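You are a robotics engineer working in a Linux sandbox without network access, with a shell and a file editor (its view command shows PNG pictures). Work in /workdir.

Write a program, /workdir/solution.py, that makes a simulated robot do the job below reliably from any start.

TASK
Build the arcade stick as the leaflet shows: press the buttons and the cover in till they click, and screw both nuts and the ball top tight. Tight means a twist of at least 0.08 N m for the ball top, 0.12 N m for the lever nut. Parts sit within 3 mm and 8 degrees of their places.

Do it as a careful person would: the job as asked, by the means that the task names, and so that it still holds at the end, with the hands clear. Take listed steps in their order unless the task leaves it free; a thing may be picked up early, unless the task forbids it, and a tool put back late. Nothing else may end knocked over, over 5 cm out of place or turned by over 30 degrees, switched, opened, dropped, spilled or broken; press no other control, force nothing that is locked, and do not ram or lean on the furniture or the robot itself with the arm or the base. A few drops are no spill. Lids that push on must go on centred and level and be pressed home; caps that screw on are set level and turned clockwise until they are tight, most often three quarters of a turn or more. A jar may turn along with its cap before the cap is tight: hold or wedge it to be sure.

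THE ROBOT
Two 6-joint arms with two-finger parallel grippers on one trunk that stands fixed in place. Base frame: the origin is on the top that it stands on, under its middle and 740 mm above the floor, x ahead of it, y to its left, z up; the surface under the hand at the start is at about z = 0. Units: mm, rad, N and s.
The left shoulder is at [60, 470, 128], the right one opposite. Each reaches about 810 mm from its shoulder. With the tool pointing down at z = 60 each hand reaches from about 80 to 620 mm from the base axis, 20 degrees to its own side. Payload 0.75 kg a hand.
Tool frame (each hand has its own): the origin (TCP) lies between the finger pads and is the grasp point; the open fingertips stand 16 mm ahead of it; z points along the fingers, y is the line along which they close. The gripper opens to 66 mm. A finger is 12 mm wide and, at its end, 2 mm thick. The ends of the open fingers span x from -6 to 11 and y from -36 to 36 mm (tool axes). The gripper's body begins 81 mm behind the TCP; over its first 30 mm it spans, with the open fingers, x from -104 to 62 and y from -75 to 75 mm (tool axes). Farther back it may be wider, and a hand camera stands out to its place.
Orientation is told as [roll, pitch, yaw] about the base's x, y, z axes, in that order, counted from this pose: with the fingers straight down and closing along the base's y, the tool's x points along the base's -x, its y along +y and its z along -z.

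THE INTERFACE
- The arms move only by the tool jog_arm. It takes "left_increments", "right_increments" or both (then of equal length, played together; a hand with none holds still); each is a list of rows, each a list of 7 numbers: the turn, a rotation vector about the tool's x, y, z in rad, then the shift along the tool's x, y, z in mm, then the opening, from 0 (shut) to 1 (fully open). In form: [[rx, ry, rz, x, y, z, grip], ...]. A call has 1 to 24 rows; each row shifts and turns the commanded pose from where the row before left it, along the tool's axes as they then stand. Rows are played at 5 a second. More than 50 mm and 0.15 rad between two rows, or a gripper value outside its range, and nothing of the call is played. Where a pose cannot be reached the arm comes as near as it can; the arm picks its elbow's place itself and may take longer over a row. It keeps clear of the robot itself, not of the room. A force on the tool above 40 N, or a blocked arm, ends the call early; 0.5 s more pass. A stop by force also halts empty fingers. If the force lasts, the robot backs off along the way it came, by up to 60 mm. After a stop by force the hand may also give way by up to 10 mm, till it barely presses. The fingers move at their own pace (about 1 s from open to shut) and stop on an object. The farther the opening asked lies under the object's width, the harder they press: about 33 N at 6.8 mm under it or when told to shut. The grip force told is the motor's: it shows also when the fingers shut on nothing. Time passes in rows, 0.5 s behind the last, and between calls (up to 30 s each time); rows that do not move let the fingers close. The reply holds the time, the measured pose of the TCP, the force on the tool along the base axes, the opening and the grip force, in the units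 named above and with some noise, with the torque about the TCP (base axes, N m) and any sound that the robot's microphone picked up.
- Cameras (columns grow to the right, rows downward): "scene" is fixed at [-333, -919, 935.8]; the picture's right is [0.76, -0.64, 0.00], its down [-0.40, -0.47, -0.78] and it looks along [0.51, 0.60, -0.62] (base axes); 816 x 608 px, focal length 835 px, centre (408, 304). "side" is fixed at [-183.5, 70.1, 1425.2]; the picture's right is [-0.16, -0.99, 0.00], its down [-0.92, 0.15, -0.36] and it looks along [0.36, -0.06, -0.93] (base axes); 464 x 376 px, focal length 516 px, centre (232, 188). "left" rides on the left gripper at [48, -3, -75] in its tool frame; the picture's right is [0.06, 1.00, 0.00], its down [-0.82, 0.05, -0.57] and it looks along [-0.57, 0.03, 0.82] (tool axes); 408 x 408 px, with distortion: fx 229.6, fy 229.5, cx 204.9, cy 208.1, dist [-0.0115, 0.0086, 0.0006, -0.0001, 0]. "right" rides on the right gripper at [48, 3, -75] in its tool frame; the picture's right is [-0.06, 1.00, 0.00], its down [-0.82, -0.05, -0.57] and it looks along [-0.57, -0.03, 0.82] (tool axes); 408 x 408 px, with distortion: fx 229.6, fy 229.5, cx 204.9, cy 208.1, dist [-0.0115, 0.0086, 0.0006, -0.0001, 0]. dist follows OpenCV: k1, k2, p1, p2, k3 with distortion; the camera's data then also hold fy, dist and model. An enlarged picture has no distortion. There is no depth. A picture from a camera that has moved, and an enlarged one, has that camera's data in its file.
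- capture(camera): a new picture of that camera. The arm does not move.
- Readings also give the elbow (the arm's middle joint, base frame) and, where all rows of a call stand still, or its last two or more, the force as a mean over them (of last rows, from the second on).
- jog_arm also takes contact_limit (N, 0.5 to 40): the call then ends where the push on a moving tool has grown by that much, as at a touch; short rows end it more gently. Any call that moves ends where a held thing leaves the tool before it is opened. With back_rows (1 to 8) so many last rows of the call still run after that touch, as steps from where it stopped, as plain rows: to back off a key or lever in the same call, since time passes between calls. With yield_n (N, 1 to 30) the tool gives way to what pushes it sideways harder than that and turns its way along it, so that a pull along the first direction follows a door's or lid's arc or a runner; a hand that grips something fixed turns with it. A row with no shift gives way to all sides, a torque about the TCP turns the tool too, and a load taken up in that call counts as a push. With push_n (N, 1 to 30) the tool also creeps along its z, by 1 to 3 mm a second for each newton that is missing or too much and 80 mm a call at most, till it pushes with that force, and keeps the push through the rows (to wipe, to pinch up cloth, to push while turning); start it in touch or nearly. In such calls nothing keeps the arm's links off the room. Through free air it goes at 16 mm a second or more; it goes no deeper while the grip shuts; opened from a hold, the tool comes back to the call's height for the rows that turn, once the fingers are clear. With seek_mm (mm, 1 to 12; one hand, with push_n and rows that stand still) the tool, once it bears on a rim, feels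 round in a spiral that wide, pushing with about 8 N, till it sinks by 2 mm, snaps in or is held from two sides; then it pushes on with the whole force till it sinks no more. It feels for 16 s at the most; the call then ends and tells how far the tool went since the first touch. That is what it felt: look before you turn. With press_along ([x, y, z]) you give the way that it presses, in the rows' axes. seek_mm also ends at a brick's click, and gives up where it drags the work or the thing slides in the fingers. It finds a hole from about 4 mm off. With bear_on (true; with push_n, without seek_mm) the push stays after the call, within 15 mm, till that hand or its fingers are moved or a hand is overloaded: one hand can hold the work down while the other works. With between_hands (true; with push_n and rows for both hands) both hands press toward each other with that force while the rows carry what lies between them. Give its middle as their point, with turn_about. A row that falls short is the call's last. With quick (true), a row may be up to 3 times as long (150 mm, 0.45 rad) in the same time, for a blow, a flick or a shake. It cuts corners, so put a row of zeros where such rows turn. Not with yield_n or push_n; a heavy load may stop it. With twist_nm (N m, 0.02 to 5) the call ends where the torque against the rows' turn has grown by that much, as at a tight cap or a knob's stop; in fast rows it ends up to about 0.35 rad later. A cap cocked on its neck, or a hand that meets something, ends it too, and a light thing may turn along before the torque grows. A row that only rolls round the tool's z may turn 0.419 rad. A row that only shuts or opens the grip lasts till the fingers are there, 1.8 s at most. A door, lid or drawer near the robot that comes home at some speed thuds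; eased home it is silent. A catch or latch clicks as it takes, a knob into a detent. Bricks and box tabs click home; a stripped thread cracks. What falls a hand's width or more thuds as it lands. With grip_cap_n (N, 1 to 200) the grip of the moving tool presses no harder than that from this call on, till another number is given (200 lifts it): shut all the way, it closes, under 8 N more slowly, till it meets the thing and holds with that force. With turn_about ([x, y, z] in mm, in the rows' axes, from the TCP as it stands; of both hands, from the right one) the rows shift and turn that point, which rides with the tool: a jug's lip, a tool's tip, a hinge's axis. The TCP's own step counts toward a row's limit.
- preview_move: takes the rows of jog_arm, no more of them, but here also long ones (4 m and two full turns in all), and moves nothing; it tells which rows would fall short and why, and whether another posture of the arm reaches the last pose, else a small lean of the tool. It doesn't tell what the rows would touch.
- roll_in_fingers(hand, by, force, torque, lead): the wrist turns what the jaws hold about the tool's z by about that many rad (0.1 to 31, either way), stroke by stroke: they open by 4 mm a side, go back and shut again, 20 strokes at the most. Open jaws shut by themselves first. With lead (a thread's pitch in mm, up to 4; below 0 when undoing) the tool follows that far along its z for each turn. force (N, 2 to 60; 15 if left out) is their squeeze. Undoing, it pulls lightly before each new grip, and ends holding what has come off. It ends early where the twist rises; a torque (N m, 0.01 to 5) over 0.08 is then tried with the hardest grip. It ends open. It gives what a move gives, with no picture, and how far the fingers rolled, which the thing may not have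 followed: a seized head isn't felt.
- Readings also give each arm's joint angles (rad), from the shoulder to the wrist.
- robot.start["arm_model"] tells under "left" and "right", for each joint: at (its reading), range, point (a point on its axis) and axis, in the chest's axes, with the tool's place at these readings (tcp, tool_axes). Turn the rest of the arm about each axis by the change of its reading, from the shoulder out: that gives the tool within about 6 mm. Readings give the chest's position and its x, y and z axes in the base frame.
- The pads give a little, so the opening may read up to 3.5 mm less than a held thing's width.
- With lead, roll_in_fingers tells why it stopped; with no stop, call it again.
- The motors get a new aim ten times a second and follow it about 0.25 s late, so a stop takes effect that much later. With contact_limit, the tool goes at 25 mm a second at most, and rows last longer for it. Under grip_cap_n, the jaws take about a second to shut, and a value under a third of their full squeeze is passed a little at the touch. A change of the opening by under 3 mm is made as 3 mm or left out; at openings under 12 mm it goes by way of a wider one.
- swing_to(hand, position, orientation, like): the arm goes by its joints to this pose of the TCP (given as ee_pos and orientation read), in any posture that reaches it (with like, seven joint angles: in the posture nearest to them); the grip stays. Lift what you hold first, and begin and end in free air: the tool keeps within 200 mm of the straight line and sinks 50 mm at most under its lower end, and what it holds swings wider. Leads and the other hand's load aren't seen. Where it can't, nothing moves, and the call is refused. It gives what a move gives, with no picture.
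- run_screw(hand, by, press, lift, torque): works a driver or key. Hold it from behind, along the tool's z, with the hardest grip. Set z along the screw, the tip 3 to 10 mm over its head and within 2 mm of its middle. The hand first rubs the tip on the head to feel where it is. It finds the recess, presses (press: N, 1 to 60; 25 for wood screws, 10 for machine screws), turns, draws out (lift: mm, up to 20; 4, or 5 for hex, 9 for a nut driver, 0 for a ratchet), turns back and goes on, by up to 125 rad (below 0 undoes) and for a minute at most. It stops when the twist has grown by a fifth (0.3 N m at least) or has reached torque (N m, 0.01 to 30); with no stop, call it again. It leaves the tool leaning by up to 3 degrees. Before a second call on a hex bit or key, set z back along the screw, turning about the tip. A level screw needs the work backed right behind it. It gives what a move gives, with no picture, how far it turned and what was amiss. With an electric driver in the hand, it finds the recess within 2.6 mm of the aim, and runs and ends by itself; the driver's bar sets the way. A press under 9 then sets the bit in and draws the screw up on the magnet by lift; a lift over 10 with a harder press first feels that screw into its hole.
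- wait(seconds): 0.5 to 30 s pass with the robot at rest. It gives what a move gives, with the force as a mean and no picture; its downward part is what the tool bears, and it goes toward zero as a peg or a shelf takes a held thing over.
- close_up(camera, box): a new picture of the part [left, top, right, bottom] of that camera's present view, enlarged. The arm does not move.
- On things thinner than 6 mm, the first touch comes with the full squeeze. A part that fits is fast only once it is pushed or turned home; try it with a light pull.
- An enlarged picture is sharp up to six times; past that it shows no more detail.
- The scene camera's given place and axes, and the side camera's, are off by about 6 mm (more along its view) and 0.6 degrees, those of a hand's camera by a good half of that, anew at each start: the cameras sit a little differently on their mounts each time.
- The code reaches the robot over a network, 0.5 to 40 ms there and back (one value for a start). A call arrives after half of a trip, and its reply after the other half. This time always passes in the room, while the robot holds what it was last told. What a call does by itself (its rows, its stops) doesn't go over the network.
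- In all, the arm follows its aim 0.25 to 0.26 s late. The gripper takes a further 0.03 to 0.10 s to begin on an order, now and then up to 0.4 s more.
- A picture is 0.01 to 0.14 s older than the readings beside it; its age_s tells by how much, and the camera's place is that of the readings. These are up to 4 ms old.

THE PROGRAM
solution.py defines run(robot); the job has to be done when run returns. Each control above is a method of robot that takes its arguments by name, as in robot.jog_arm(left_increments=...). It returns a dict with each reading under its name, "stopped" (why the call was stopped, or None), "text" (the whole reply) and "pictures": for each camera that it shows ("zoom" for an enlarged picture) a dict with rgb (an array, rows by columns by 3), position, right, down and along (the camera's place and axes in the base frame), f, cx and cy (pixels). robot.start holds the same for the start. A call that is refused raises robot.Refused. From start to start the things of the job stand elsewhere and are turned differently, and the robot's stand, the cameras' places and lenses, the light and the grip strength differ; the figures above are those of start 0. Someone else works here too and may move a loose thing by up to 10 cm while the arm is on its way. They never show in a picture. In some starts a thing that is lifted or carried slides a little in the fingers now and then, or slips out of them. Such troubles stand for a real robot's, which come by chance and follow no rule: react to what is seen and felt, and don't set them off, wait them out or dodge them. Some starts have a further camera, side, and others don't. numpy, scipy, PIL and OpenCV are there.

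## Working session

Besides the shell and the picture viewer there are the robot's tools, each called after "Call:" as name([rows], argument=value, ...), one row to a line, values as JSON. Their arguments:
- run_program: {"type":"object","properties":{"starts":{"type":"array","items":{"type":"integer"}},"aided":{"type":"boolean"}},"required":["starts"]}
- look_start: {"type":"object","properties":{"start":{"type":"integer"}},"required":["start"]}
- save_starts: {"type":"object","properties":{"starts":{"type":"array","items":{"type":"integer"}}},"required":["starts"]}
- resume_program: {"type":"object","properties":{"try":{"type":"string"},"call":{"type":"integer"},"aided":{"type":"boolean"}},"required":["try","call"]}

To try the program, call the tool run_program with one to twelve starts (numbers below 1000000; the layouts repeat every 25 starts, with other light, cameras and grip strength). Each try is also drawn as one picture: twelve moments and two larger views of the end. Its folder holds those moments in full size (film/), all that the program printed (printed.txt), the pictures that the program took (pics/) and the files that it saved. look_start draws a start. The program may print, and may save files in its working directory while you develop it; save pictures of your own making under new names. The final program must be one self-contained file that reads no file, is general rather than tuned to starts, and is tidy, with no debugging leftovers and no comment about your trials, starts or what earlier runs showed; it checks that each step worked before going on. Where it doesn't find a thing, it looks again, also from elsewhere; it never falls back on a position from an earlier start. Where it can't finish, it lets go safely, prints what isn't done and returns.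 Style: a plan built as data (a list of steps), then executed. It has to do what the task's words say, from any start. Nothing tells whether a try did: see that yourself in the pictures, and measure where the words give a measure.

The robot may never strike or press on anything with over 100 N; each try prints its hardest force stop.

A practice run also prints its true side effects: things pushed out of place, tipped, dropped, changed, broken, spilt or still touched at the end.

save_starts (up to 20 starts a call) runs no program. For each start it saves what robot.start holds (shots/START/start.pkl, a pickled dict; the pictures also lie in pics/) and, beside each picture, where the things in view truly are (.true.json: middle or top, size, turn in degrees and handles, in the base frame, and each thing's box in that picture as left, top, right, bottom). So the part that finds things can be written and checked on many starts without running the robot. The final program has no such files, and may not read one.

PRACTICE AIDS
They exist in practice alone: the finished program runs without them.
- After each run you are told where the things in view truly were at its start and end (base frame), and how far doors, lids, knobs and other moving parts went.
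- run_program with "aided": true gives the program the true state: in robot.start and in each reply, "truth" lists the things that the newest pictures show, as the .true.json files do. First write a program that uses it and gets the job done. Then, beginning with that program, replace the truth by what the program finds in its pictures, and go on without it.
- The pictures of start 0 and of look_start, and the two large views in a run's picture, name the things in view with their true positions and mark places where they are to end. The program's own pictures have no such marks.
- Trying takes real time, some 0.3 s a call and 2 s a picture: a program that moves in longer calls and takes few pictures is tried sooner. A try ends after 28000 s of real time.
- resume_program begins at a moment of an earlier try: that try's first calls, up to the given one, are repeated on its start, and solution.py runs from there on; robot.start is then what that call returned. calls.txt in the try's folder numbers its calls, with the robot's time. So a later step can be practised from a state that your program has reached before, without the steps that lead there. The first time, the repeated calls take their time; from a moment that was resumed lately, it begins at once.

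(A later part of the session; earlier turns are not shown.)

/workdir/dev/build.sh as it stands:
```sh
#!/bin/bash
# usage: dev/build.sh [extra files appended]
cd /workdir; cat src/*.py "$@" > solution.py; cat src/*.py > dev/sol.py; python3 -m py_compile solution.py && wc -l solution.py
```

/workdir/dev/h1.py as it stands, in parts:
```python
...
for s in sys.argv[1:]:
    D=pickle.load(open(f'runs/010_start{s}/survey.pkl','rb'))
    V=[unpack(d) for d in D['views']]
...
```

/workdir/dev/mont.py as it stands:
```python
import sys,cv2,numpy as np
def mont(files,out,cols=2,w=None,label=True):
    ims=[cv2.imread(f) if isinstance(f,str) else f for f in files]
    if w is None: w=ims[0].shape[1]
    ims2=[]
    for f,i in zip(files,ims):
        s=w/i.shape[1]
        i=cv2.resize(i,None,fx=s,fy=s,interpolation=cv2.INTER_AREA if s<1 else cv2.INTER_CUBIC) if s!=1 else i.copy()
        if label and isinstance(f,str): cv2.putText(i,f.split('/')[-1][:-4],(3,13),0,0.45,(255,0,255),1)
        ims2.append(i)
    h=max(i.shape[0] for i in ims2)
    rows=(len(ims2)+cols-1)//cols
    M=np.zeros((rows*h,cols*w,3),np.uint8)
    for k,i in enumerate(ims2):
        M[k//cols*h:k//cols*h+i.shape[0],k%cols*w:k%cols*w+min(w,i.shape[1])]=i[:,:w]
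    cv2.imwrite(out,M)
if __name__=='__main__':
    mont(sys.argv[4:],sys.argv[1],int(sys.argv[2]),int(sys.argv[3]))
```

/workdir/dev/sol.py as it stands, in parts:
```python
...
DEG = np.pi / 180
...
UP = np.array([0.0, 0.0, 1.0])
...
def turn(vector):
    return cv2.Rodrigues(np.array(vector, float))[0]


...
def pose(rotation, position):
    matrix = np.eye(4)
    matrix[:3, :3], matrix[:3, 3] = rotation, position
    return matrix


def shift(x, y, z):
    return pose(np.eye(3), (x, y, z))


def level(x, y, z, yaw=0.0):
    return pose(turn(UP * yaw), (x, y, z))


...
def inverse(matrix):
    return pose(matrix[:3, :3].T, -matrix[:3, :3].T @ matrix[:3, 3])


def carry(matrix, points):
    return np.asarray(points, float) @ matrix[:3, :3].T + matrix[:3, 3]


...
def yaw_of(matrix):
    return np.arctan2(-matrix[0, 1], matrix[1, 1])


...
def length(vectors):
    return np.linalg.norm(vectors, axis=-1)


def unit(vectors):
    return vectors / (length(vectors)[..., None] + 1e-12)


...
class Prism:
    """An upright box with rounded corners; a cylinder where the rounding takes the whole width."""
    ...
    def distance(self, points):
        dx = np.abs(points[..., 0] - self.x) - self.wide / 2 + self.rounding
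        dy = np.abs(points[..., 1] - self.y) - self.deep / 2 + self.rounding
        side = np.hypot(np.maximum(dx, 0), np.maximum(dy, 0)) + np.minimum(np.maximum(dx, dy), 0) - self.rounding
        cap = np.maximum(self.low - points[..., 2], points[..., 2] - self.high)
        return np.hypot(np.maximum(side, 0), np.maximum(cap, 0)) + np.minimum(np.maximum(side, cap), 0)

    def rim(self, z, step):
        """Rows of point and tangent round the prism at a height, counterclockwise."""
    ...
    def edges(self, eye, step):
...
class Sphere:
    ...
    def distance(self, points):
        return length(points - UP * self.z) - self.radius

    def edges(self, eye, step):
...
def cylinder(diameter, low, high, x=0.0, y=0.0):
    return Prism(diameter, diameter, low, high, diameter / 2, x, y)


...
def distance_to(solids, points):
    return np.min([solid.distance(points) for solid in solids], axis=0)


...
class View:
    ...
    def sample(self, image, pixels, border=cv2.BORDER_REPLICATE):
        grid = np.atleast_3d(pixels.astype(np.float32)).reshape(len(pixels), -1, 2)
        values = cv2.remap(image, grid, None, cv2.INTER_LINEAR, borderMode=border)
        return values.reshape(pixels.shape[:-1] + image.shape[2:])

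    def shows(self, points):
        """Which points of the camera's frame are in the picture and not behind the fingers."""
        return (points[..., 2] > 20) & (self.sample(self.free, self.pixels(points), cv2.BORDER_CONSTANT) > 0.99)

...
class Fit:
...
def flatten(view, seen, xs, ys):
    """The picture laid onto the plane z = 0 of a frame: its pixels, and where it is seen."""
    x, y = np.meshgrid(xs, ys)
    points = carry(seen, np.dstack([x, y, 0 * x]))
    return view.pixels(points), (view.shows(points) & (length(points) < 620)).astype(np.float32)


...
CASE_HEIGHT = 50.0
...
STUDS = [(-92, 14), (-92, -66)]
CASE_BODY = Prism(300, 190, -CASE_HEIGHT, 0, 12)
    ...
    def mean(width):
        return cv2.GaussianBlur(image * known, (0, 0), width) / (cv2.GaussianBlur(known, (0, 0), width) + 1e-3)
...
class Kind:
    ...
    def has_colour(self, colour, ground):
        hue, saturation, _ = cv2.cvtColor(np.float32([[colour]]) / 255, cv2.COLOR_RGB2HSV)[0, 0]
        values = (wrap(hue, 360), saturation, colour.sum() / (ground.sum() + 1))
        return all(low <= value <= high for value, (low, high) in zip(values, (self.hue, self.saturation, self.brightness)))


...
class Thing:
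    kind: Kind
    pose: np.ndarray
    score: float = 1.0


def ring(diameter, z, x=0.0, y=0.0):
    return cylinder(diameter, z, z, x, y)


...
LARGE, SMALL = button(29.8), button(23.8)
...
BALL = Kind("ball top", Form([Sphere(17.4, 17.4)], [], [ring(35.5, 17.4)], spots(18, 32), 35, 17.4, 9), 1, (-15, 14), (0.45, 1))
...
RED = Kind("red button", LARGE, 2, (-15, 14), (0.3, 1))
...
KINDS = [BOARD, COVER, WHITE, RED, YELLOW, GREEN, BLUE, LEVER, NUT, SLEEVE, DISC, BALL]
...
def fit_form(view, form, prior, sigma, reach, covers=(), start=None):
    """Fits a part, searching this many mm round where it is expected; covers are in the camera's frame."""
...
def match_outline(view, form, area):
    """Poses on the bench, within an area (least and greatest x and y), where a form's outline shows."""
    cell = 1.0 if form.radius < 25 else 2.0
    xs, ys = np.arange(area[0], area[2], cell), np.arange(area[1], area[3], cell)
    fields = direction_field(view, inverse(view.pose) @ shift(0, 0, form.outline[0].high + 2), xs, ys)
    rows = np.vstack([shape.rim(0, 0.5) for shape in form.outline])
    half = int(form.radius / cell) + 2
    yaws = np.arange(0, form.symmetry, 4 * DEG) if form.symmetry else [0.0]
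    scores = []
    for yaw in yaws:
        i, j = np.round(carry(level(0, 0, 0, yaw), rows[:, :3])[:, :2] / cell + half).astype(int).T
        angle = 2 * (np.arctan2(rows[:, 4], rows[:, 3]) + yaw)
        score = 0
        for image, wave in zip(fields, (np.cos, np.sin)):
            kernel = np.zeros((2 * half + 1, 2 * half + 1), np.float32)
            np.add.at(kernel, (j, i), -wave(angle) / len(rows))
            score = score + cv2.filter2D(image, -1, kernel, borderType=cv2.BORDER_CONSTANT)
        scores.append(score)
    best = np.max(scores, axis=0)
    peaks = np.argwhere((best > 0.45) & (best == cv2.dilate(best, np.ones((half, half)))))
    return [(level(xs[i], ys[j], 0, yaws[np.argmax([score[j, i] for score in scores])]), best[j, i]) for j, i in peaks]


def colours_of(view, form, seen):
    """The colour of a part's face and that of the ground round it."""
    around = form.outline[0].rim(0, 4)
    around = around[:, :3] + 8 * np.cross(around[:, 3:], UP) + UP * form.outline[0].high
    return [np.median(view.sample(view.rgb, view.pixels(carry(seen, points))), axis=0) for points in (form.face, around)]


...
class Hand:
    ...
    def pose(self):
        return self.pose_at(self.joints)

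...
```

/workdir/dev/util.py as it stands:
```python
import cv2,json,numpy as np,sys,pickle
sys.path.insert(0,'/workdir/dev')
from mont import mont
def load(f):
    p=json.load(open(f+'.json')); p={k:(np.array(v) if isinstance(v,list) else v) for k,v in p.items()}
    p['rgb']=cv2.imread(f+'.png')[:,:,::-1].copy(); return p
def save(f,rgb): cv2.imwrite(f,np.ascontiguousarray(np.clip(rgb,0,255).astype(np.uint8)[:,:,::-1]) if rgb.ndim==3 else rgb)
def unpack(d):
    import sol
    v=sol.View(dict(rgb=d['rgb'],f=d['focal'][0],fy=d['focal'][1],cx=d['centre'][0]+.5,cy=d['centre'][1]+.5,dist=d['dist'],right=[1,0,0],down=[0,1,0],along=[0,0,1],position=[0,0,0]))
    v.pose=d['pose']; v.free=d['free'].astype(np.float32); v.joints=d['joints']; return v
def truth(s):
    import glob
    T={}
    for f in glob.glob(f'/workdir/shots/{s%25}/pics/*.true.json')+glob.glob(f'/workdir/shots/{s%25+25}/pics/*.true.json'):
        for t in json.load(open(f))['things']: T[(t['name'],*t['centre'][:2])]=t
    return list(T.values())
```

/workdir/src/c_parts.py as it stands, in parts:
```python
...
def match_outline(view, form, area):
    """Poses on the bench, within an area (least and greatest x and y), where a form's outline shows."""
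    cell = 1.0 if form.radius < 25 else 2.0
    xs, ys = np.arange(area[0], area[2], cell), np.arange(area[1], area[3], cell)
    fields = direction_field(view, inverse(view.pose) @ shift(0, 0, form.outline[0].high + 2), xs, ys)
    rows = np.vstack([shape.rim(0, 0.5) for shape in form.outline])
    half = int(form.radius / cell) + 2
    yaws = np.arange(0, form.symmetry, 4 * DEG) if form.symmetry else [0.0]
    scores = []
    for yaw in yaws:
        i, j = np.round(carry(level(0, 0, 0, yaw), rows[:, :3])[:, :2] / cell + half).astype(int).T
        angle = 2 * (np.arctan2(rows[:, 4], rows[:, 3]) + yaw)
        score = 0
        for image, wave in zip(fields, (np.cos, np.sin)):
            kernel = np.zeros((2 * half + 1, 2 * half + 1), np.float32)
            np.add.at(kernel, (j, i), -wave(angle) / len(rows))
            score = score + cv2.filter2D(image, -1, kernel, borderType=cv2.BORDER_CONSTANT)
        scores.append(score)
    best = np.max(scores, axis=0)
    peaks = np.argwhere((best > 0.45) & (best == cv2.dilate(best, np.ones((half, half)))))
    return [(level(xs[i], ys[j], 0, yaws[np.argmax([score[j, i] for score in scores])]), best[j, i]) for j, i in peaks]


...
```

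View /workdir/v/b.png

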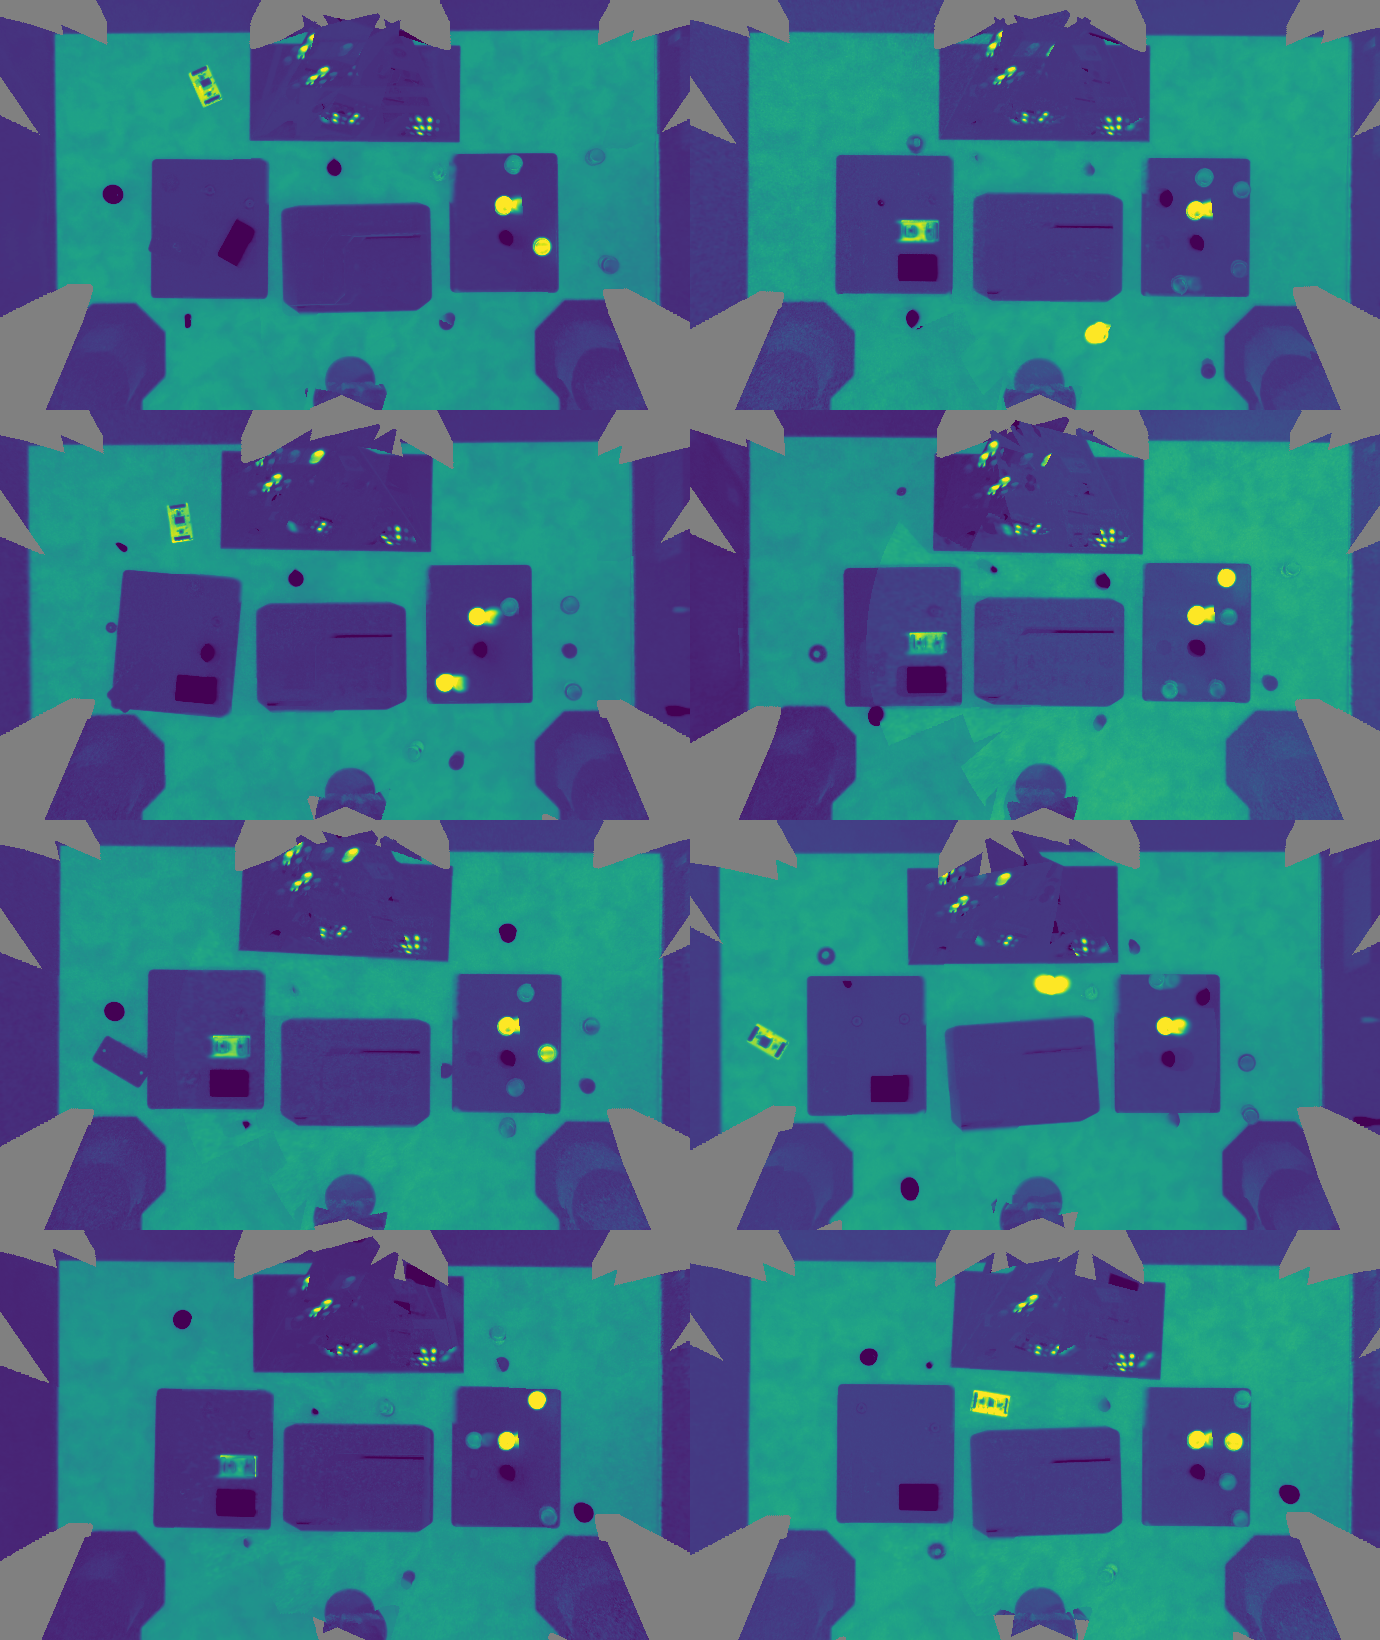

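```bash
cd /workdir && python3 - <<'E'
import re
s=open('src/c_parts.py').read()
old=s[s.index("def colours_of(view"):]
new=old+'''

def edge_score(view, rows, seen):
    """How well the picture's edges run along a model's, from -1 to 1."""
    rows = rows[view.shows(carry(seen, rows[:, :3]))]
    if len(rows) < 6:
        return 0.0
    pixels = view.pixels(carry(seen, rows[:, :3]))
    along = unit(view.pixels(carry(seen, rows[:, :3] + 0.1 * rows[:, 3:6])) - pixels)
    with_, across = (((view.sample(view.tones, pixels + way / 2) - view.sample(view.tones, pixels - way / 2)) ** 2).sum(1)
                     for way in (along, along[:, ::-1] * (-1, 1)))
    return float(np.mean((across - with_) / (across + with_ + 0.03 ** 2)))


def likeness(view, form, seen):
    """How much the picture shows a form at a pose; 0 where too little of it is in view."""
    eye = inverse(seen)[:3, 3]
    rows = form.edges(eye, 1.5)
    if view.shows(carry(seen, rows[:, :3])).mean() < 0.9:
        return 0.0
    return edge_score(view, rows, seen)


def detect(view, kinds, area):
    """The parts of these kinds that stand in an area of the bench."""
    found, into = [], inverse(view.pose)
    for form in {kind.form for kind in kinds}:
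        for rough, _ in match_outline(view, form, area):
            seen = into @ rough @ shift(0, 0, 2)
            if not any(kind.form is form and kind.has_colour(*colours_of(view, form, seen)) for kind in kinds):
                continue
            spin = 3 * DEG if form.symmetry else 1e-4
            seen = fit_form(view, form, seen, (4, 4, 1.5, 0.3 * DEG, 0.3 * DEG, spin), 2.5).seen
            score = likeness(view, form, seen)
            found += [Thing(kind, view.pose @ seen, score, view.focal[0] / seen[2, 3]) for kind in kinds
                      if kind.form is form and score > 0.6 and kind.has_colour(*colours_of(view, form, seen))]
    return found
'''
s=s.replace(old,new).replace("    score: float = 1.0\n","    score: float = 1.0\n    sharpness: float = 0.0  # pixels per mm in the picture that showed it\n")
open('src/c_parts.py','w').write(s)
E
dev/build.sh; cat > dev/d4.py <<'E'
from util import *
from sol import *
import time
EX={0:(372,474),1:(123,249),2:(274,279),5:(148,327),7:(377,471),10:(22,260),13:(579,334),17:(504,340)}
for s in EX:
    V=[unpack(d) for d in pickle.load(open(f'runs/010_start{s}/survey.pkl','rb'))['views']]
    out={}
    for i,v in enumerate(V):
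        c=v.pose[:2,3]
        area=np.r_[np.maximum(c-400,(-30,-620)),np.minimum(c+400,(690,640))]
        for t in detect(v,[RED,BALL],area):
            seen=inverse(v.pose)@t.pose
            isball=length(t.pose[:2,3]-EX[s])<20
            if t.kind is RED:
                eye=inverse(seen)[:3,3]
                rows=ring(25.1,25.2).rim(25.2,1.5)
                out.setdefault(isball,[]).append((round(t.score,2),round(edge_score(v,rows,seen),2),round(t.sharpness,1)))
    print(s,'ball',out.get(True)); print('   red',out.get(False))
E
python3 dev/d4.py
```

```text
912 solution.py
0 ball [(0.88, 0.71, np.float64(0.6)), (0.71, 0.23, np.float64(1.2))]
   red [(0.87, 0.74, np.float64(0.6)), (0.92, 0.89, np.float64(1.2)), (0.8, 0.63, np.float64(0.5)), (0.81, 0.63, np.float64(0.6)), (0.78, 0.66, np.float64(1.1)), (0.88, 0.71, np.float64(0.8)), (0.85, 0.69, np.float64(1.5)), (0.88, 0.79, np.float64(0.8)), (0.92, 0.84, np.float64(1.5))]
1 ball [(0.7, 0.42, np.float64(0.7)), (0.73, 0.52, np.float64(0.7)), (0.6, 0.05, np.float64(1.3)), (0.71, 0.61, np.float64(0.4))]
   red [(0.68, 0.7, np.float64(0.4)), (0.93, 0.83, np.float64(0.7)), (0.86, 0.76, np.float64(0.7)), (0.89, 0.78, np.float64(1.3)), (0.92, 0.82, np.float64(1.5)), (0.94, 0.84, np.float64(0.8)), (0.95, 0.91, np.float64(1.5))]
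2 ball [(0.7, 0.41, np.float64(0.7)), (0.73, 0.42, np.float64(1.4))]
   red [(0.65, 0.51, np.float64(0.4)), (0.88, 0.67, np.float64(0.7)), (0.86, 0.64, np.float64(1.3)), (0.85, 0.76, np.float64(0.5)), (0.84, 0.83, np.float64(1.0)), (0.77, 0.61, np.float64(0.5)), (0.87, 0.79, np.float64(0.7)), (0.87, 0.74, np.float64(1.3))]
5 ball [(0.78, 0.57, np.float64(0.8)), (0.68, 0.28, np.float64(1.6)), (0.7, 0.36, np.float64(0.8)), (0.66, 0.22, np.float64(1.5)), (0.71, 0.41, np.float64(0.8)), (0.66, 0.23, np.float64(1.5))]
   red [(0.76, 0.61, np.float64(0.5)), (0.82, 0.57, np.float64(0.7)), (0.87, 0.75, np.float64(1.4)), (0.86, 0.7, np.float64(0.7)), (0.81, 0.71, np.float64(0.5)), (0.76, 0.67, np.float64(1.1)), (0.83, 0.64, np.float64(1.4)), (0.91, 0.79, np.float64(0.8)), (0.94, 0.87, np.float64(1.5))]
7 ball [(0.86, 0.67, np.float64(0.6)), (0.72, 0.29, np.float64(1.2))]
   red [(0.77, 0.6, np.float64(0.7)), (0.91, 0.75, np.float64(0.8)), (0.76, 0.74, np.float64(1.4)), (0.92, 0.8, np.float64(1.5)), (0.84, 0.56, np.float64(0.7)), (0.74, 0.38, np.float64(1.3)), (0.95, 0.89, np.float64(0.8)), (0.95, 0.88, np.float64(1.5))]
10 ball [(0.77, 0.64, np.float64(0.6))]
   red [(0.65, 0.55, np.float64(0.4)), (0.82, 0.6, np.float64(0.8)), (0.97, 0.96, np.float64(0.7)), (0.89, 0.71, np.float64(1.5)), (0.93, 0.85, np.float64(1.3)), (0.81, 0.63, np.float64(0.8)), (0.85, 0.65, np.float64(1.5))]
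13 ball [(0.78, 0.51, np.float64(0.6)), (0.74, 0.51, np.float64(0.8)), (0.66, 0.27, np.float64(1.5))]
   red [(0.89, 0.75, np.float64(0.8)), (0.9, 0.81, np.float64(1.5)), (0.84, 0.73, np.float64(0.6)), (0.8, 0.71, np.float64(0.8)), (0.92, 0.84, np.float64(1.2)), (0.92, 0.83, np.float64(1.5))]
17 ball [(0.73, 0.46, np.float64(0.8)), (0.63, 0.18, np.float64(1.5)), (0.72, 0.4, np.float64(0.7)), (0.72, 0.39, np.float64(0.8)), (0.68, 0.27, np.float64(1.5))]
   red [(0.88, 0.71, np.float64(0.7)), (0.93, 0.84, np.float64(1.4)), (0.76, 0.7, np.float64(0.6)), (0.84, 0.73, np.float64(0.8)), (0.84, 0.73, np.float64(1.1)), (0.92, 0.84, np.float64(1.5))]
```

```bash
cd /workdir && python3 - <<'E'
s=open('src/c_parts.py').read()
s=s[:s.index("def detect(view")]+'''def judge(view, kind, seen):
    """How sure it is that a part of this kind shows at a pose."""
    if not kind.has_colour(*colours_of(view, kind.form, seen)):
        return 0.0
    score = likeness(view, kind.form, seen)
    # A red button has nearly the outline of the ball: it wins where the rim of its plunger shows.
    if kind is RED:
        return min(score, 0.2 + edge_score(view, LARGE.solids[-1].rim(LARGE.height, 1.5), seen))
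    return min(score, 0.73) if kind is BALL else score


def detect(view, kinds, area):
    """The parts of these kinds that stand in an area of the bench."""
    found, into = [], inverse(view.pose)
    for form in dict.fromkeys(kind.form for kind in kinds):
        alike = [kind for kind in kinds if kind.form is form]
        for rough in match_outline(view, form, area):
            seen = into @ rough @ shift(0, 0, 2)
            if any(kind.has_colour(*colours_of(view, form, seen)) for kind in alike):
                spin = 3 * DEG if form.symmetry else 1e-4
                seen = fit_form(view, form, seen, (4, 4, 1.5, 0.3 * DEG, 0.3 * DEG, spin), 2.5).seen
                found += [Thing(kind, view.pose @ seen, judge(view, kind, seen), view.focal[0] / seen[2, 3]) for kind in alike]
    return [thing for thing in found if thing.score > 0.68]
'''
s=s.replace("return [(level(xs[i], ys[j], 0, yaws[np.argmax([score[j, i] for score in scores])]), best[j, i]) for j, i in peaks]",
"return [level(xs[i], ys[j], 0, yaws[np.argmax([score[j, i] for score in scores])]) for j, i in peaks]")
s=s.replace('''showed it
''','''showed it

    @property
    def merit(self):
        return (self.score - 0.6) * min(self.sharpness, 2.0) ** 2

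    @property
    def place(self):
        return self.pose[:3, 3]

    def overlaps(self, other):
        return any(a.kind.form.outline[0].distance(carry(inverse(a.pose), b.place) * (1, 1, 0) + UP * a.kind.form.outline[0].high) < 4
                   for a, b in ((self, other), (other, self)))
''')
open('src/c_parts.py','w').write(s)
E
git init -q 2>/dev/null; mv src/e_bench.py src/f_bench.py
cat > src/e_room.py <<'E'


# ---------------------------------------------------------------- the room

BENCH_AREA = np.array([-30.0, -640.0, 700.0, 660.0])
CASE_AREA = level(270, 0, CASE_HEIGHT, -90 * DEG)
CASE_SOLIDS = [CASE_BODY] + [cylinder(6, 0, 8, *stud) for stud in STUDS]
TRAY_FLOOR, TRAY_RIM = 4.0, 14.0
TRAY_SIZES = {1: (278, 232), -1: (278, 214)}
LEAFLET_FOOT = Prism(190, 420, 0, 6)
LEAFLET_SHEET = pose(turn((0, 25 * DEG, 0)), (-95, 0, 0)), [Prism(60, 420, 0, 300, 0, 30)]
ROBOT_SOLIDS = [cylinder(104, 0, 75), cylinder(100, 0, 1500)] + [
    solid for y in (470, -470) for solid in (Prism(204, 204, 0, 22, 55, 60, y), cylinder(135, 0, 165, 60, y))]


def tray_solids(wide, deep):
    return [Prism(wide, deep, 0, TRAY_FLOOR)] + [
        solid for k in (-0.5, 0.5) for solid in (Prism(8, deep + 2, 0, TRAY_RIM, 0, k * (wide - 6)),
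                                                 Prism(wide + 2, 8, 0, TRAY_RIM, 0, 0, k * (deep - 6)))]


def find_on_mat(mat, xs, ys, size, area):
    """The pose of the rectangle of this size, its middle within an area, that best explains a gap in the mat."""
    half = int(length(np.array(size)) / 4) + 8
    x, y = np.meshgrid(*[2.0 * np.arange(-half, half + 1)] * 2)
    inside = np.outer((ys > area[1]) & (ys < area[3]), (xs > area[0]) & (xs < area[2]))
    best = []
    for yaw in np.arange(-20, 20.1, 0.5) * DEG:
        apart = Prism(*size, -99, 99).distance(carry(level(0, 0, 0, -yaw), np.dstack([x, y, 0 * x])))
        kernel = np.float32(apart * np.exp(-0.5 * (apart / 4) ** 2))
        _, score, _, (i, j) = cv2.minMaxLoc(cv2.filter2D(mat, -1, kernel, borderType=cv2.BORDER_CONSTANT) * inside)
        best.append((score, xs[i], ys[j], 0, yaw))
    return level(*max(best)[1:])


class Room:
    """What stands on and round the bench."""

    def __init__(self):
        self.case = CASE_AREA
        self.trays = []     # pairs of a pose and solids
        self.leaflet = None
        self.walls = []
        self.loose = []
        self.fitted = []    # their poses are given on the case

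    def map_furniture(self, views):
        """Finds the trays, the leaflet and the walls where no picture shows the green mat."""
        xs, ys = np.arange(-60, 780, 2.0), np.arange(-700, 720, 2.0)
        green = np.full((len(ys), len(xs)), -9, np.float32)
        for view in views:
            pixels, known = flatten(view, inverse(view.pose), xs, ys)
            green = np.maximum(green, np.where(known > 0, view.sample(view.tones, pixels) @ np.float32([0, -0.25, 1]), -9))
        low, high = np.percentile(green[green > -9], (15, 75))
        mat = np.float32(np.clip(2 * (green - low) / (high - low) - 1, -0.7, 0.7) * (green > -9))
        self.trays = [(find_on_mat(mat, xs, ys, size, (200, side * 300 - 110, 400, side * 300 + 110)), tray_solids(*size))
                      for side, size in TRAY_SIZES.items()]
        self.leaflet = find_on_mat(mat, xs, ys, (LEAFLET_FOOT.wide, LEAFLET_FOOT.deep), (480, -130, 680, 130))
        far, left = xs[np.cumsum(mat[np.abs(np.abs(ys) - 400) < 100].sum(0) * (xs > 550)).argmax()], \
            ys[np.cumsum(mat[:, np.abs(xs - 400) < 200].sum(1) * (ys > 480)).argmax()]
        self.walls = [Prism(400, 4000, 0, 2000, 0, far + 200), Prism(4000, 400, 0, 2000, 0, 0, left + 200)]

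    def floor(self, place):
        on_tray = any(solids[0].distance(carry(inverse(tray), (*place[:2], 2))) < 0 for tray, solids in self.trays)
        return TRAY_FLOOR if on_tray else 0.0

    def on_case(self):
        return [(thing.pose, thing.kind.form.solids) for thing in self.fitted]

    def furniture(self):
        bodies = [(np.eye(4), ROBOT_SOLIDS + self.walls), (self.case, CASE_SOLIDS)]
        if self.leaflet is not None:
            bodies += [(self.leaflet, [LEAFLET_FOOT]), (self.leaflet @ LEAFLET_SHEET[0], LEAFLET_SHEET[1])]
        return bodies + [(self.case @ place, solids) for place, solids in self.on_case()]

    def obstacles(self, apart_from=None):
        return self.furniture() + self.trays + [(thing.pose, thing.kind.form.solids) for thing in self.loose
                                                if thing is not apart_from]

    def in_sight(self, eye, place):
        ray = place + np.arange(0, 300, 3.0)[:, None] * unit(eye - place)
        return clearance(self.furniture(), ray[ray[:, 2] < eye[2]], 0.0) > 0

    def add(self, view, things):
        """Enters sightings in the map; of two at one place the surer one stays."""
        for thing in things:
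            thing.pose = level(*thing.place[:2], self.floor(thing.place), yaw_of(thing.pose))
            rivals = [other for other in self.loose if thing.overlaps(other)]
            if (self.in_sight(view.pose[:3, 3], thing.place + UP * thing.kind.form.height)
                    and all(thing.merit > other.merit for other in rivals)):
                self.loose = [other for other in self.loose if other not in rivals] + [thing]


def clearance(bodies, points, margins):
    """How far, up to 25 mm, points keep from the bodies beyond their margins."""
    margins = np.broadcast_to(margins, len(points))
    least, lows = 25.0, points[:, 2] - margins
    for place, solids in bodies:
        near = lows < (place[2, 3] + max(solid.high for solid in solids) + 25 if place[2, 2] > 0.99 else np.inf)
        if near.any():
            least = min(least, (distance_to(solids, carry(inverse(place), points[near])) - margins[near]).min())
    return least
E
dev/build.sh; cat > dev/h2.py <<'E'
from util import *
from sol import *
import time,collections
ims=[]
np.set_printoptions(precision=1,suppress=True,linewidth=190)
for s in sys.argv[1:]:
    D=pickle.load(open(f'runs/010_start{s}/survey.pkl','rb'))
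    V=[unpack(d) for d in D['views']]
    r=Room(); r.case=D['case']; t=time.time(); r.map_furniture(V[::3]); t1=time.time()
    for v in V:
        c=v.pose[:2,3]
        r.add(v,detect(v,KINDS,np.r_[np.maximum(c-400,BENCH_AREA[:2]),np.minimum(c+400,BENCH_AREA[2:])]))
    n=collections.Counter(t.kind.name for t in r.loose)
    print(s,round(t1-t,1),round(time.time()-t1),{k.name:n[k.name] for k in KINDS if n[k.name]!=k.count},[(t.kind.name,t.place[:2],round(t.score,2),round(t.sharpness,1)) for t in r.loose if t.merit<.12 or n[t.kind.name]!=t.kind.count],r.walls[0].x-200,r.walls[1].y-200)
    pickle.dump(r,open(f'runs/010_start{s}/room.pkl','wb'))
    xs,ys=np.arange(-60,720,1.5),np.arange(-640,660,1.5)
    best=np.full((len(ys),len(xs)),1e9); im=np.zeros((len(ys),len(xs),3),np.uint8)
    x,y=np.meshgrid(xs,ys)
    for v in V[::3]:
        px,k=flatten(v,inverse(v.pose)@shift(0,0,12),xs,ys);  d=np.sqrt((x-v.pose[0,3])**2+(y-v.pose[1,3])**2+v.pose[2,3]**2)**2/v.focal[0]+1e9*(1-k)
        m=d<best; im[m]=v.sample(v.rgb,px)[m]; best[m]=d[m]
    for P,so in r.obstacles():
        for o in so:
            if isinstance(o,Prism) and o.wide<500 and o.deep<500:
                for p in carry(P,o.rim(0,5)[:,:3]):
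                    i,j=int((p[0]+60)/1.5+.5),int((p[1]+640)/1.5+.5)
                    if 0<=i<len(xs) and 0<=j<len(ys): im[j,i]=(255,0,255)
    ims.append(im.transpose(1,0,2)[::-1,::-1,::-1].copy())
mont(ims[:4],'v/b.png',2)
E
python3 dev/h2.py 0 2 7 10 1 5 13 17
```

```text
1035 solution.py
Still running in the background as job /tmp/bash_jobs.1000/07fd49e0c3d7 (pid 3371).
```

View /workdir/v/b.png

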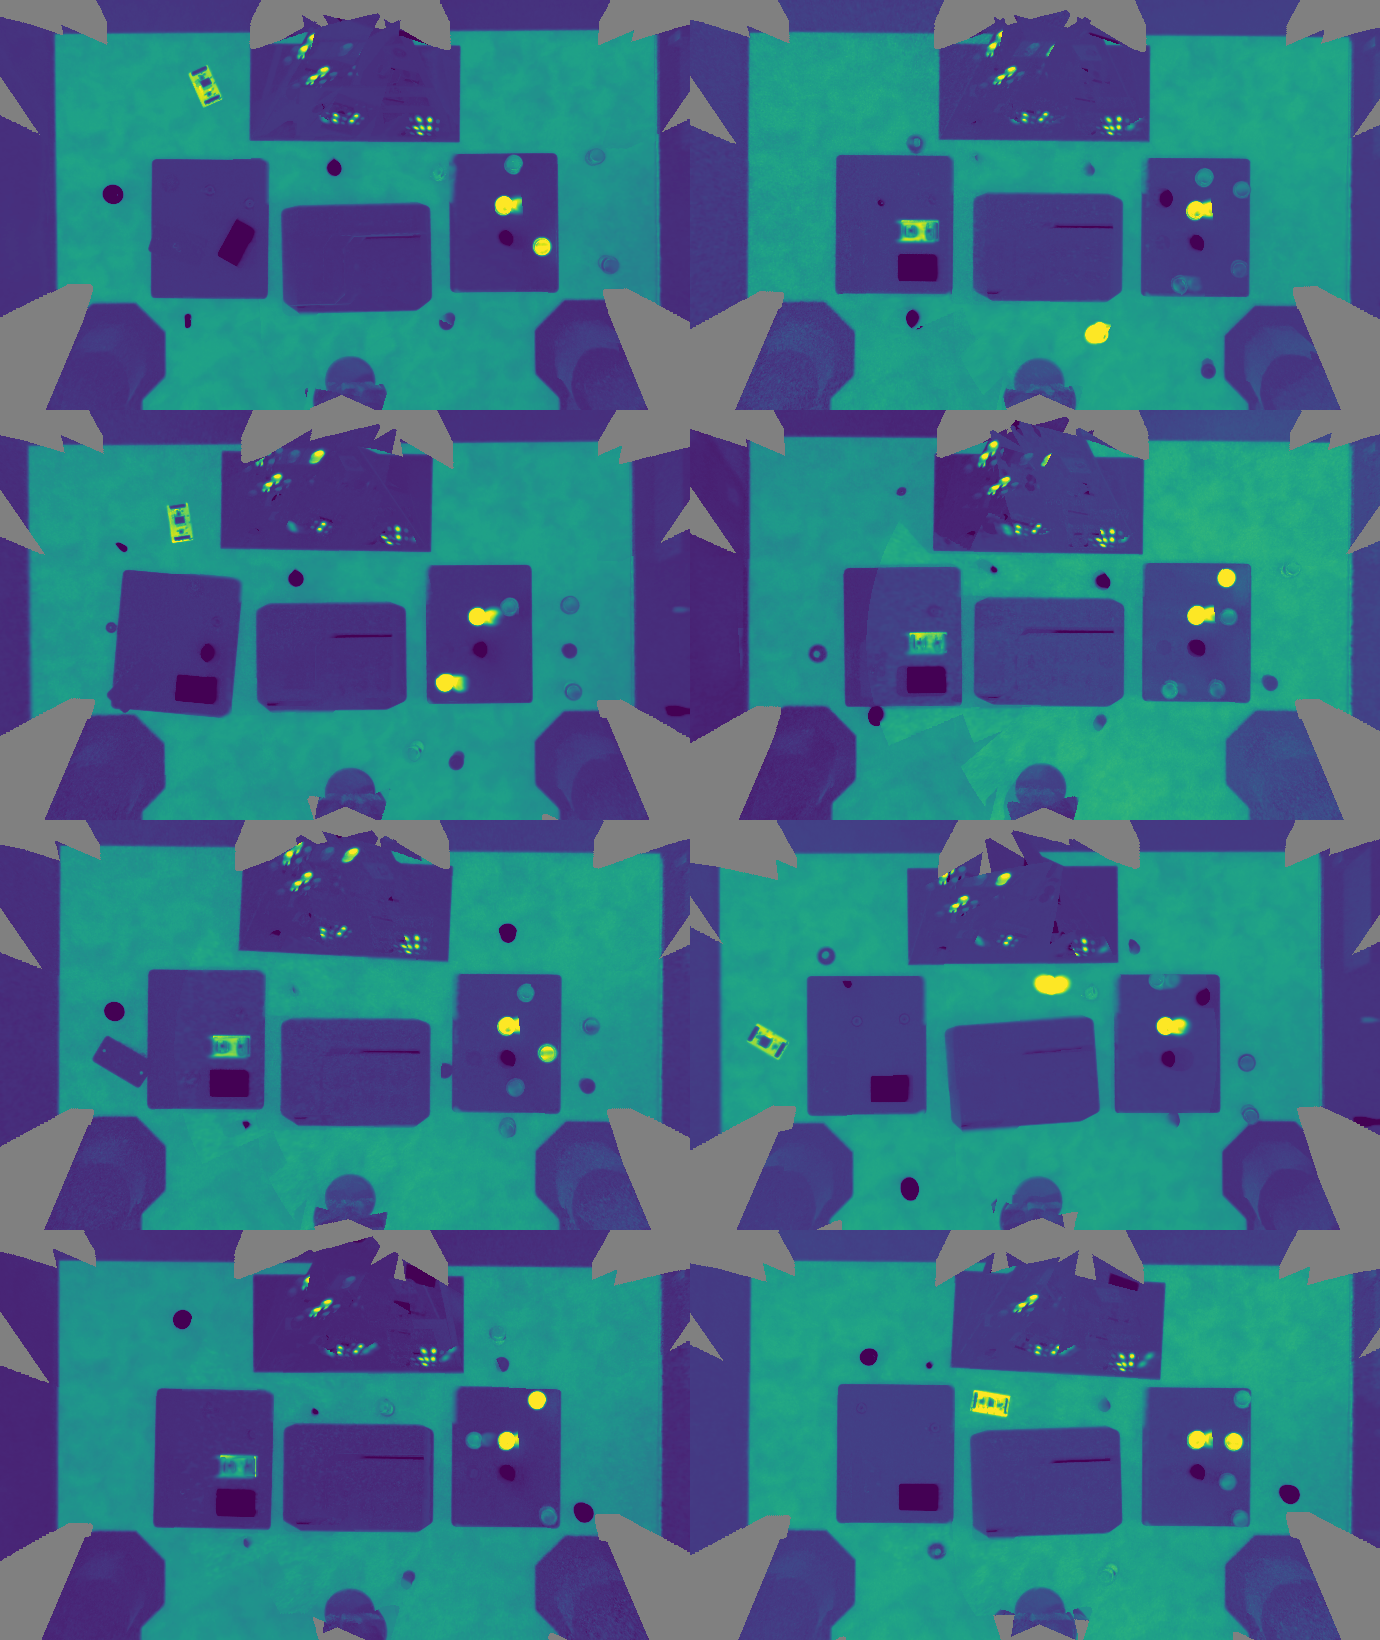

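```bash
cd /workdir; sleep 45; cat /tmp/bash_jobs.1000/07fd49e0c3d7/std*; top -bn1 | head -12
```

```text
1035 solution.py
top - 12:41:11 up  2:56,  0 users,  load average: 1.08, 0.96, 0.60
Tasks: 83 total, 2 running, 81 sleep, 0 d-sleep, 0 stopped, 0 zombie
%Cpu(s): 51.2 us,  0.0 sy,  0.0 ni, 46.3 id,  0.0 wa,  0.0 hi,  0.0 si,  2.4 st 
MiB Mem :   3984.7 total,   3170.1 free,    649.9 used,    386.3 buff/cache     
MiB Swap:      0.0 total,      0.0 free,      0.0 used.   3334.8 avail Mem 

  PID USER      PR  NI    VIRT    RES    SHR S  %CPU  %MEM     TIME+ COMMAND
 3383 agent     20   0  849372 382740  57360 R  99.2   9.4  10:29.12 python3.13
    1 root      10 -10   65200  13336  10136 S   0.0   0.3   0:34.67 process_a+
    2 root      20   0       0      0      0 S   0.0   0.0   0:00.00 kthreadd
    3 root      20   0       0      0      0 S   0.0   0.0   0:00.00 pool_work+
    4 root       0 -20       0      0      0 I   0.0   0.0   0:00.00 kworker/R+
```

```bash
cd /workdir; cat > dev/p1.py <<'E'
from util import *
from sol import *
import cProfile,pstats
D=pickle.load(open(f'runs/010_start0/survey.pkl','rb'))
V=[unpack(d) for d in D['views']]
r=Room(); r.case=D['case']
def f():
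    r.map_furniture(V[::3])
    for v in V[:6]:
        c=v.pose[:2,3]
        r.add(v,detect(v,KINDS,np.r_[np.maximum(c-400,BENCH_AREA[:2]),np.minimum(c+400,BENCH_AREA[2:])]))
cProfile.run('f()','v/prof')
pstats.Stats('v/prof').sort_stats('cumtime').print_stats(22)
E
python3 dev/p1.py | cut -c1-150 | tail -26; cat /tmp/bash_jobs.1000/07fd49e0c3d7/std*
```

```text
   ncalls  tottime  percall  cumtime  percall filename:lineno(function)
        1    0.000    0.000   26.178   26.178 {built-in method builtins.exec}
        1    0.000    0.000   26.178   26.178 <string>:1(<module>)
        1    0.001    0.001   26.178   26.178 /workdir/dev/p1.py:7(f)
        6    0.019    0.003   22.371    3.729 /workdir/dev/sol.py:564(detect)
       54    0.300    0.006   19.895    0.368 /workdir/dev/sol.py:502(match_outline)
     1935   16.144    0.008   16.144    0.008 {filter2D}
       54    0.309    0.006    5.748    0.106 /workdir/dev/sol.py:492(direction_field)
       64    0.040    0.001    4.342    0.068 /workdir/dev/sol.py:291(flatten)
        1    0.010    0.010    3.801    3.801 /workdir/dev/sol.py:925(map_furniture)
        3    0.079    0.026    3.334    1.111 /workdir/dev/sol.py:900(find_on_mat)
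     3579    3.128    0.001    3.129    0.001 /workdir/dev/sol.py:203(pixels)
       70    0.001    0.000    1.773    0.025 /workdir/dev/sol.py:479(fit_form)
       70    0.069    0.001    1.764    0.025 /workdir/dev/sol.py:254(fit_edges)
    39103    1.757    0.000    1.757    0.000 {method 'reduce' of 'numpy.ufunc' objects}
      403    0.062    0.000    1.710    0.004 /workdir/dev/sol.py:217(shows)
      277    0.006    0.000    1.250    0.005 /workdir/dev/sol.py:387(edges)
     2846    0.239    0.000    1.133    0.000 /workdir/dev/sol.py:114(rim)
     4770    0.005    0.000    1.113    0.000 {method 'sum' of 'numpy.ndarray' objects}
      210    0.004    0.000    1.069    0.005 /workdir/dev/sol.py:484(edges)
      830    0.025    0.000    0.927    0.001 /workdir/dev/sol.py:126(edges)
    26722    0.024    0.000    0.720    0.000 /workdir/dev/sol.py:86(length)


1035 solution.py
```

```bash
cd /workdir; python3 - <<'E'
s=open('src/c_parts.py').read()
s=s.replace('''    found, into = [], inverse(view.pose)
    for form in dict''','''    found, into = [], inverse(view.pose)
    xs, ys = np.arange(area[0], area[2] + 9, 10), np.arange(area[1], area[3] + 9, 10)
    rows, columns = np.nonzero(flatten(view, into @ shift(0, 0, 15), xs, ys)[1])
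    if len(rows) < 9:
        return found
    area = xs[columns.min()] - 10, ys[rows.min()] - 10, xs[columns.max()] + 10, ys[rows.max()] + 10
    for form in dict''')
s=s.replace("cell = 1.0 if form.radius < 25 else 2.0","cell = float(np.clip(form.radius / 12, 1.0, 2.5))").replace("np.arange(0, form.symmetry, 4 * DEG)","np.arange(0, form.symmetry, 5 * DEG)")
open('src/c_parts.py','w').write(s)
E
sleep 200;  cat /tmp/bash_jobs.1000/07fd49e0c3d7/std*; dev/build.sh;python3 dev/p1.py | cut -c1-150 | tail -26 | head -9
```

```text
1035 solution.py
0 3.8 97 {} [] 694.0 586.0
2 3.9 96 {} [('nut', array([323.6, 472.9]), 0.88, np.float64(0.6))] 690.0 638.0
7 3.8 92 {} [('encoder board', array([306.6, 237.2]), 0.85, np.float64(0.6))] 700.0 578.0
10 4.2 94 {'red button': 3, 'ball top': 0} [('red button', array([ 35.2, 260.9]), 0.77, np.float64(0.6)), ('encoder board', array([315.8, 541.7]), 0.8, np.float64(0.5)), ('red button', array([ 402.5, -323.6]), 0.89, np.float64(1.5)), ('red button', array([ 281.8, -255.5]), 0.93, np.float64(1.3))] 692.0 636.0
1 3.9 94 {'lever unit': 2} [('encoder board', array([297.6, 240.5]), 0.81, np.float64(0.7)), ('lever unit', array([252.9, 347.2]), 0.85, np.float64(1.4)), ('lever unit', array([ 337.4, -108. ]), 0.69, np.float64(1.0))] 690.0 582.0
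5 4.0 99 {} [('encoder board', array([293.5, 223.8]), 0.81, np.float64(0.6))] 700.0 578.0
13 4.1 100 {} [('encoder board', array([287.6, 222.9]), 0.8, np.float64(0.6))] 690.0 580.0
17 4.1 95 {} [('green button', array([ 334.8, -385.8]), 0.84, np.float64(0.7))] 690.0 578.0
1040 solution.py

   ncalls  tottime  percall  cumtime  percall filename:lineno(function)
        1    0.000    0.000   11.096   11.096 {built-in method builtins.exec}
        1    0.000    0.000   11.096   11.096 <string>:1(<module>)
        1    0.001    0.001   11.096   11.096 /workdir/dev/p1.py:7(f)
        6    0.011    0.002    6.697    1.116 /workdir/dev/sol.py:564(detect)
     1611    6.035    0.004    6.035    0.004 {filter2D}
        1    0.011    0.011    4.392    4.392 /workdir/dev/sol.py:930(map_furniture)
       54    0.090    0.002    4.070    0.075 /workdir/dev/sol.py:502(match_outline)
```

```bash
cd /workdir; git status --short 2>/dev/null | head -3; ls src; cat src/f_bench.py | head -5
```

```text
a_geometry.py
b_vision.py
c_parts.py
d_hand.py
e_room.py
f_bench.py


# ---------------------------------------------------------------- the bench

CASE_AREA = level(270, 0, CASE_HEIGHT, -90 * DEG)
```

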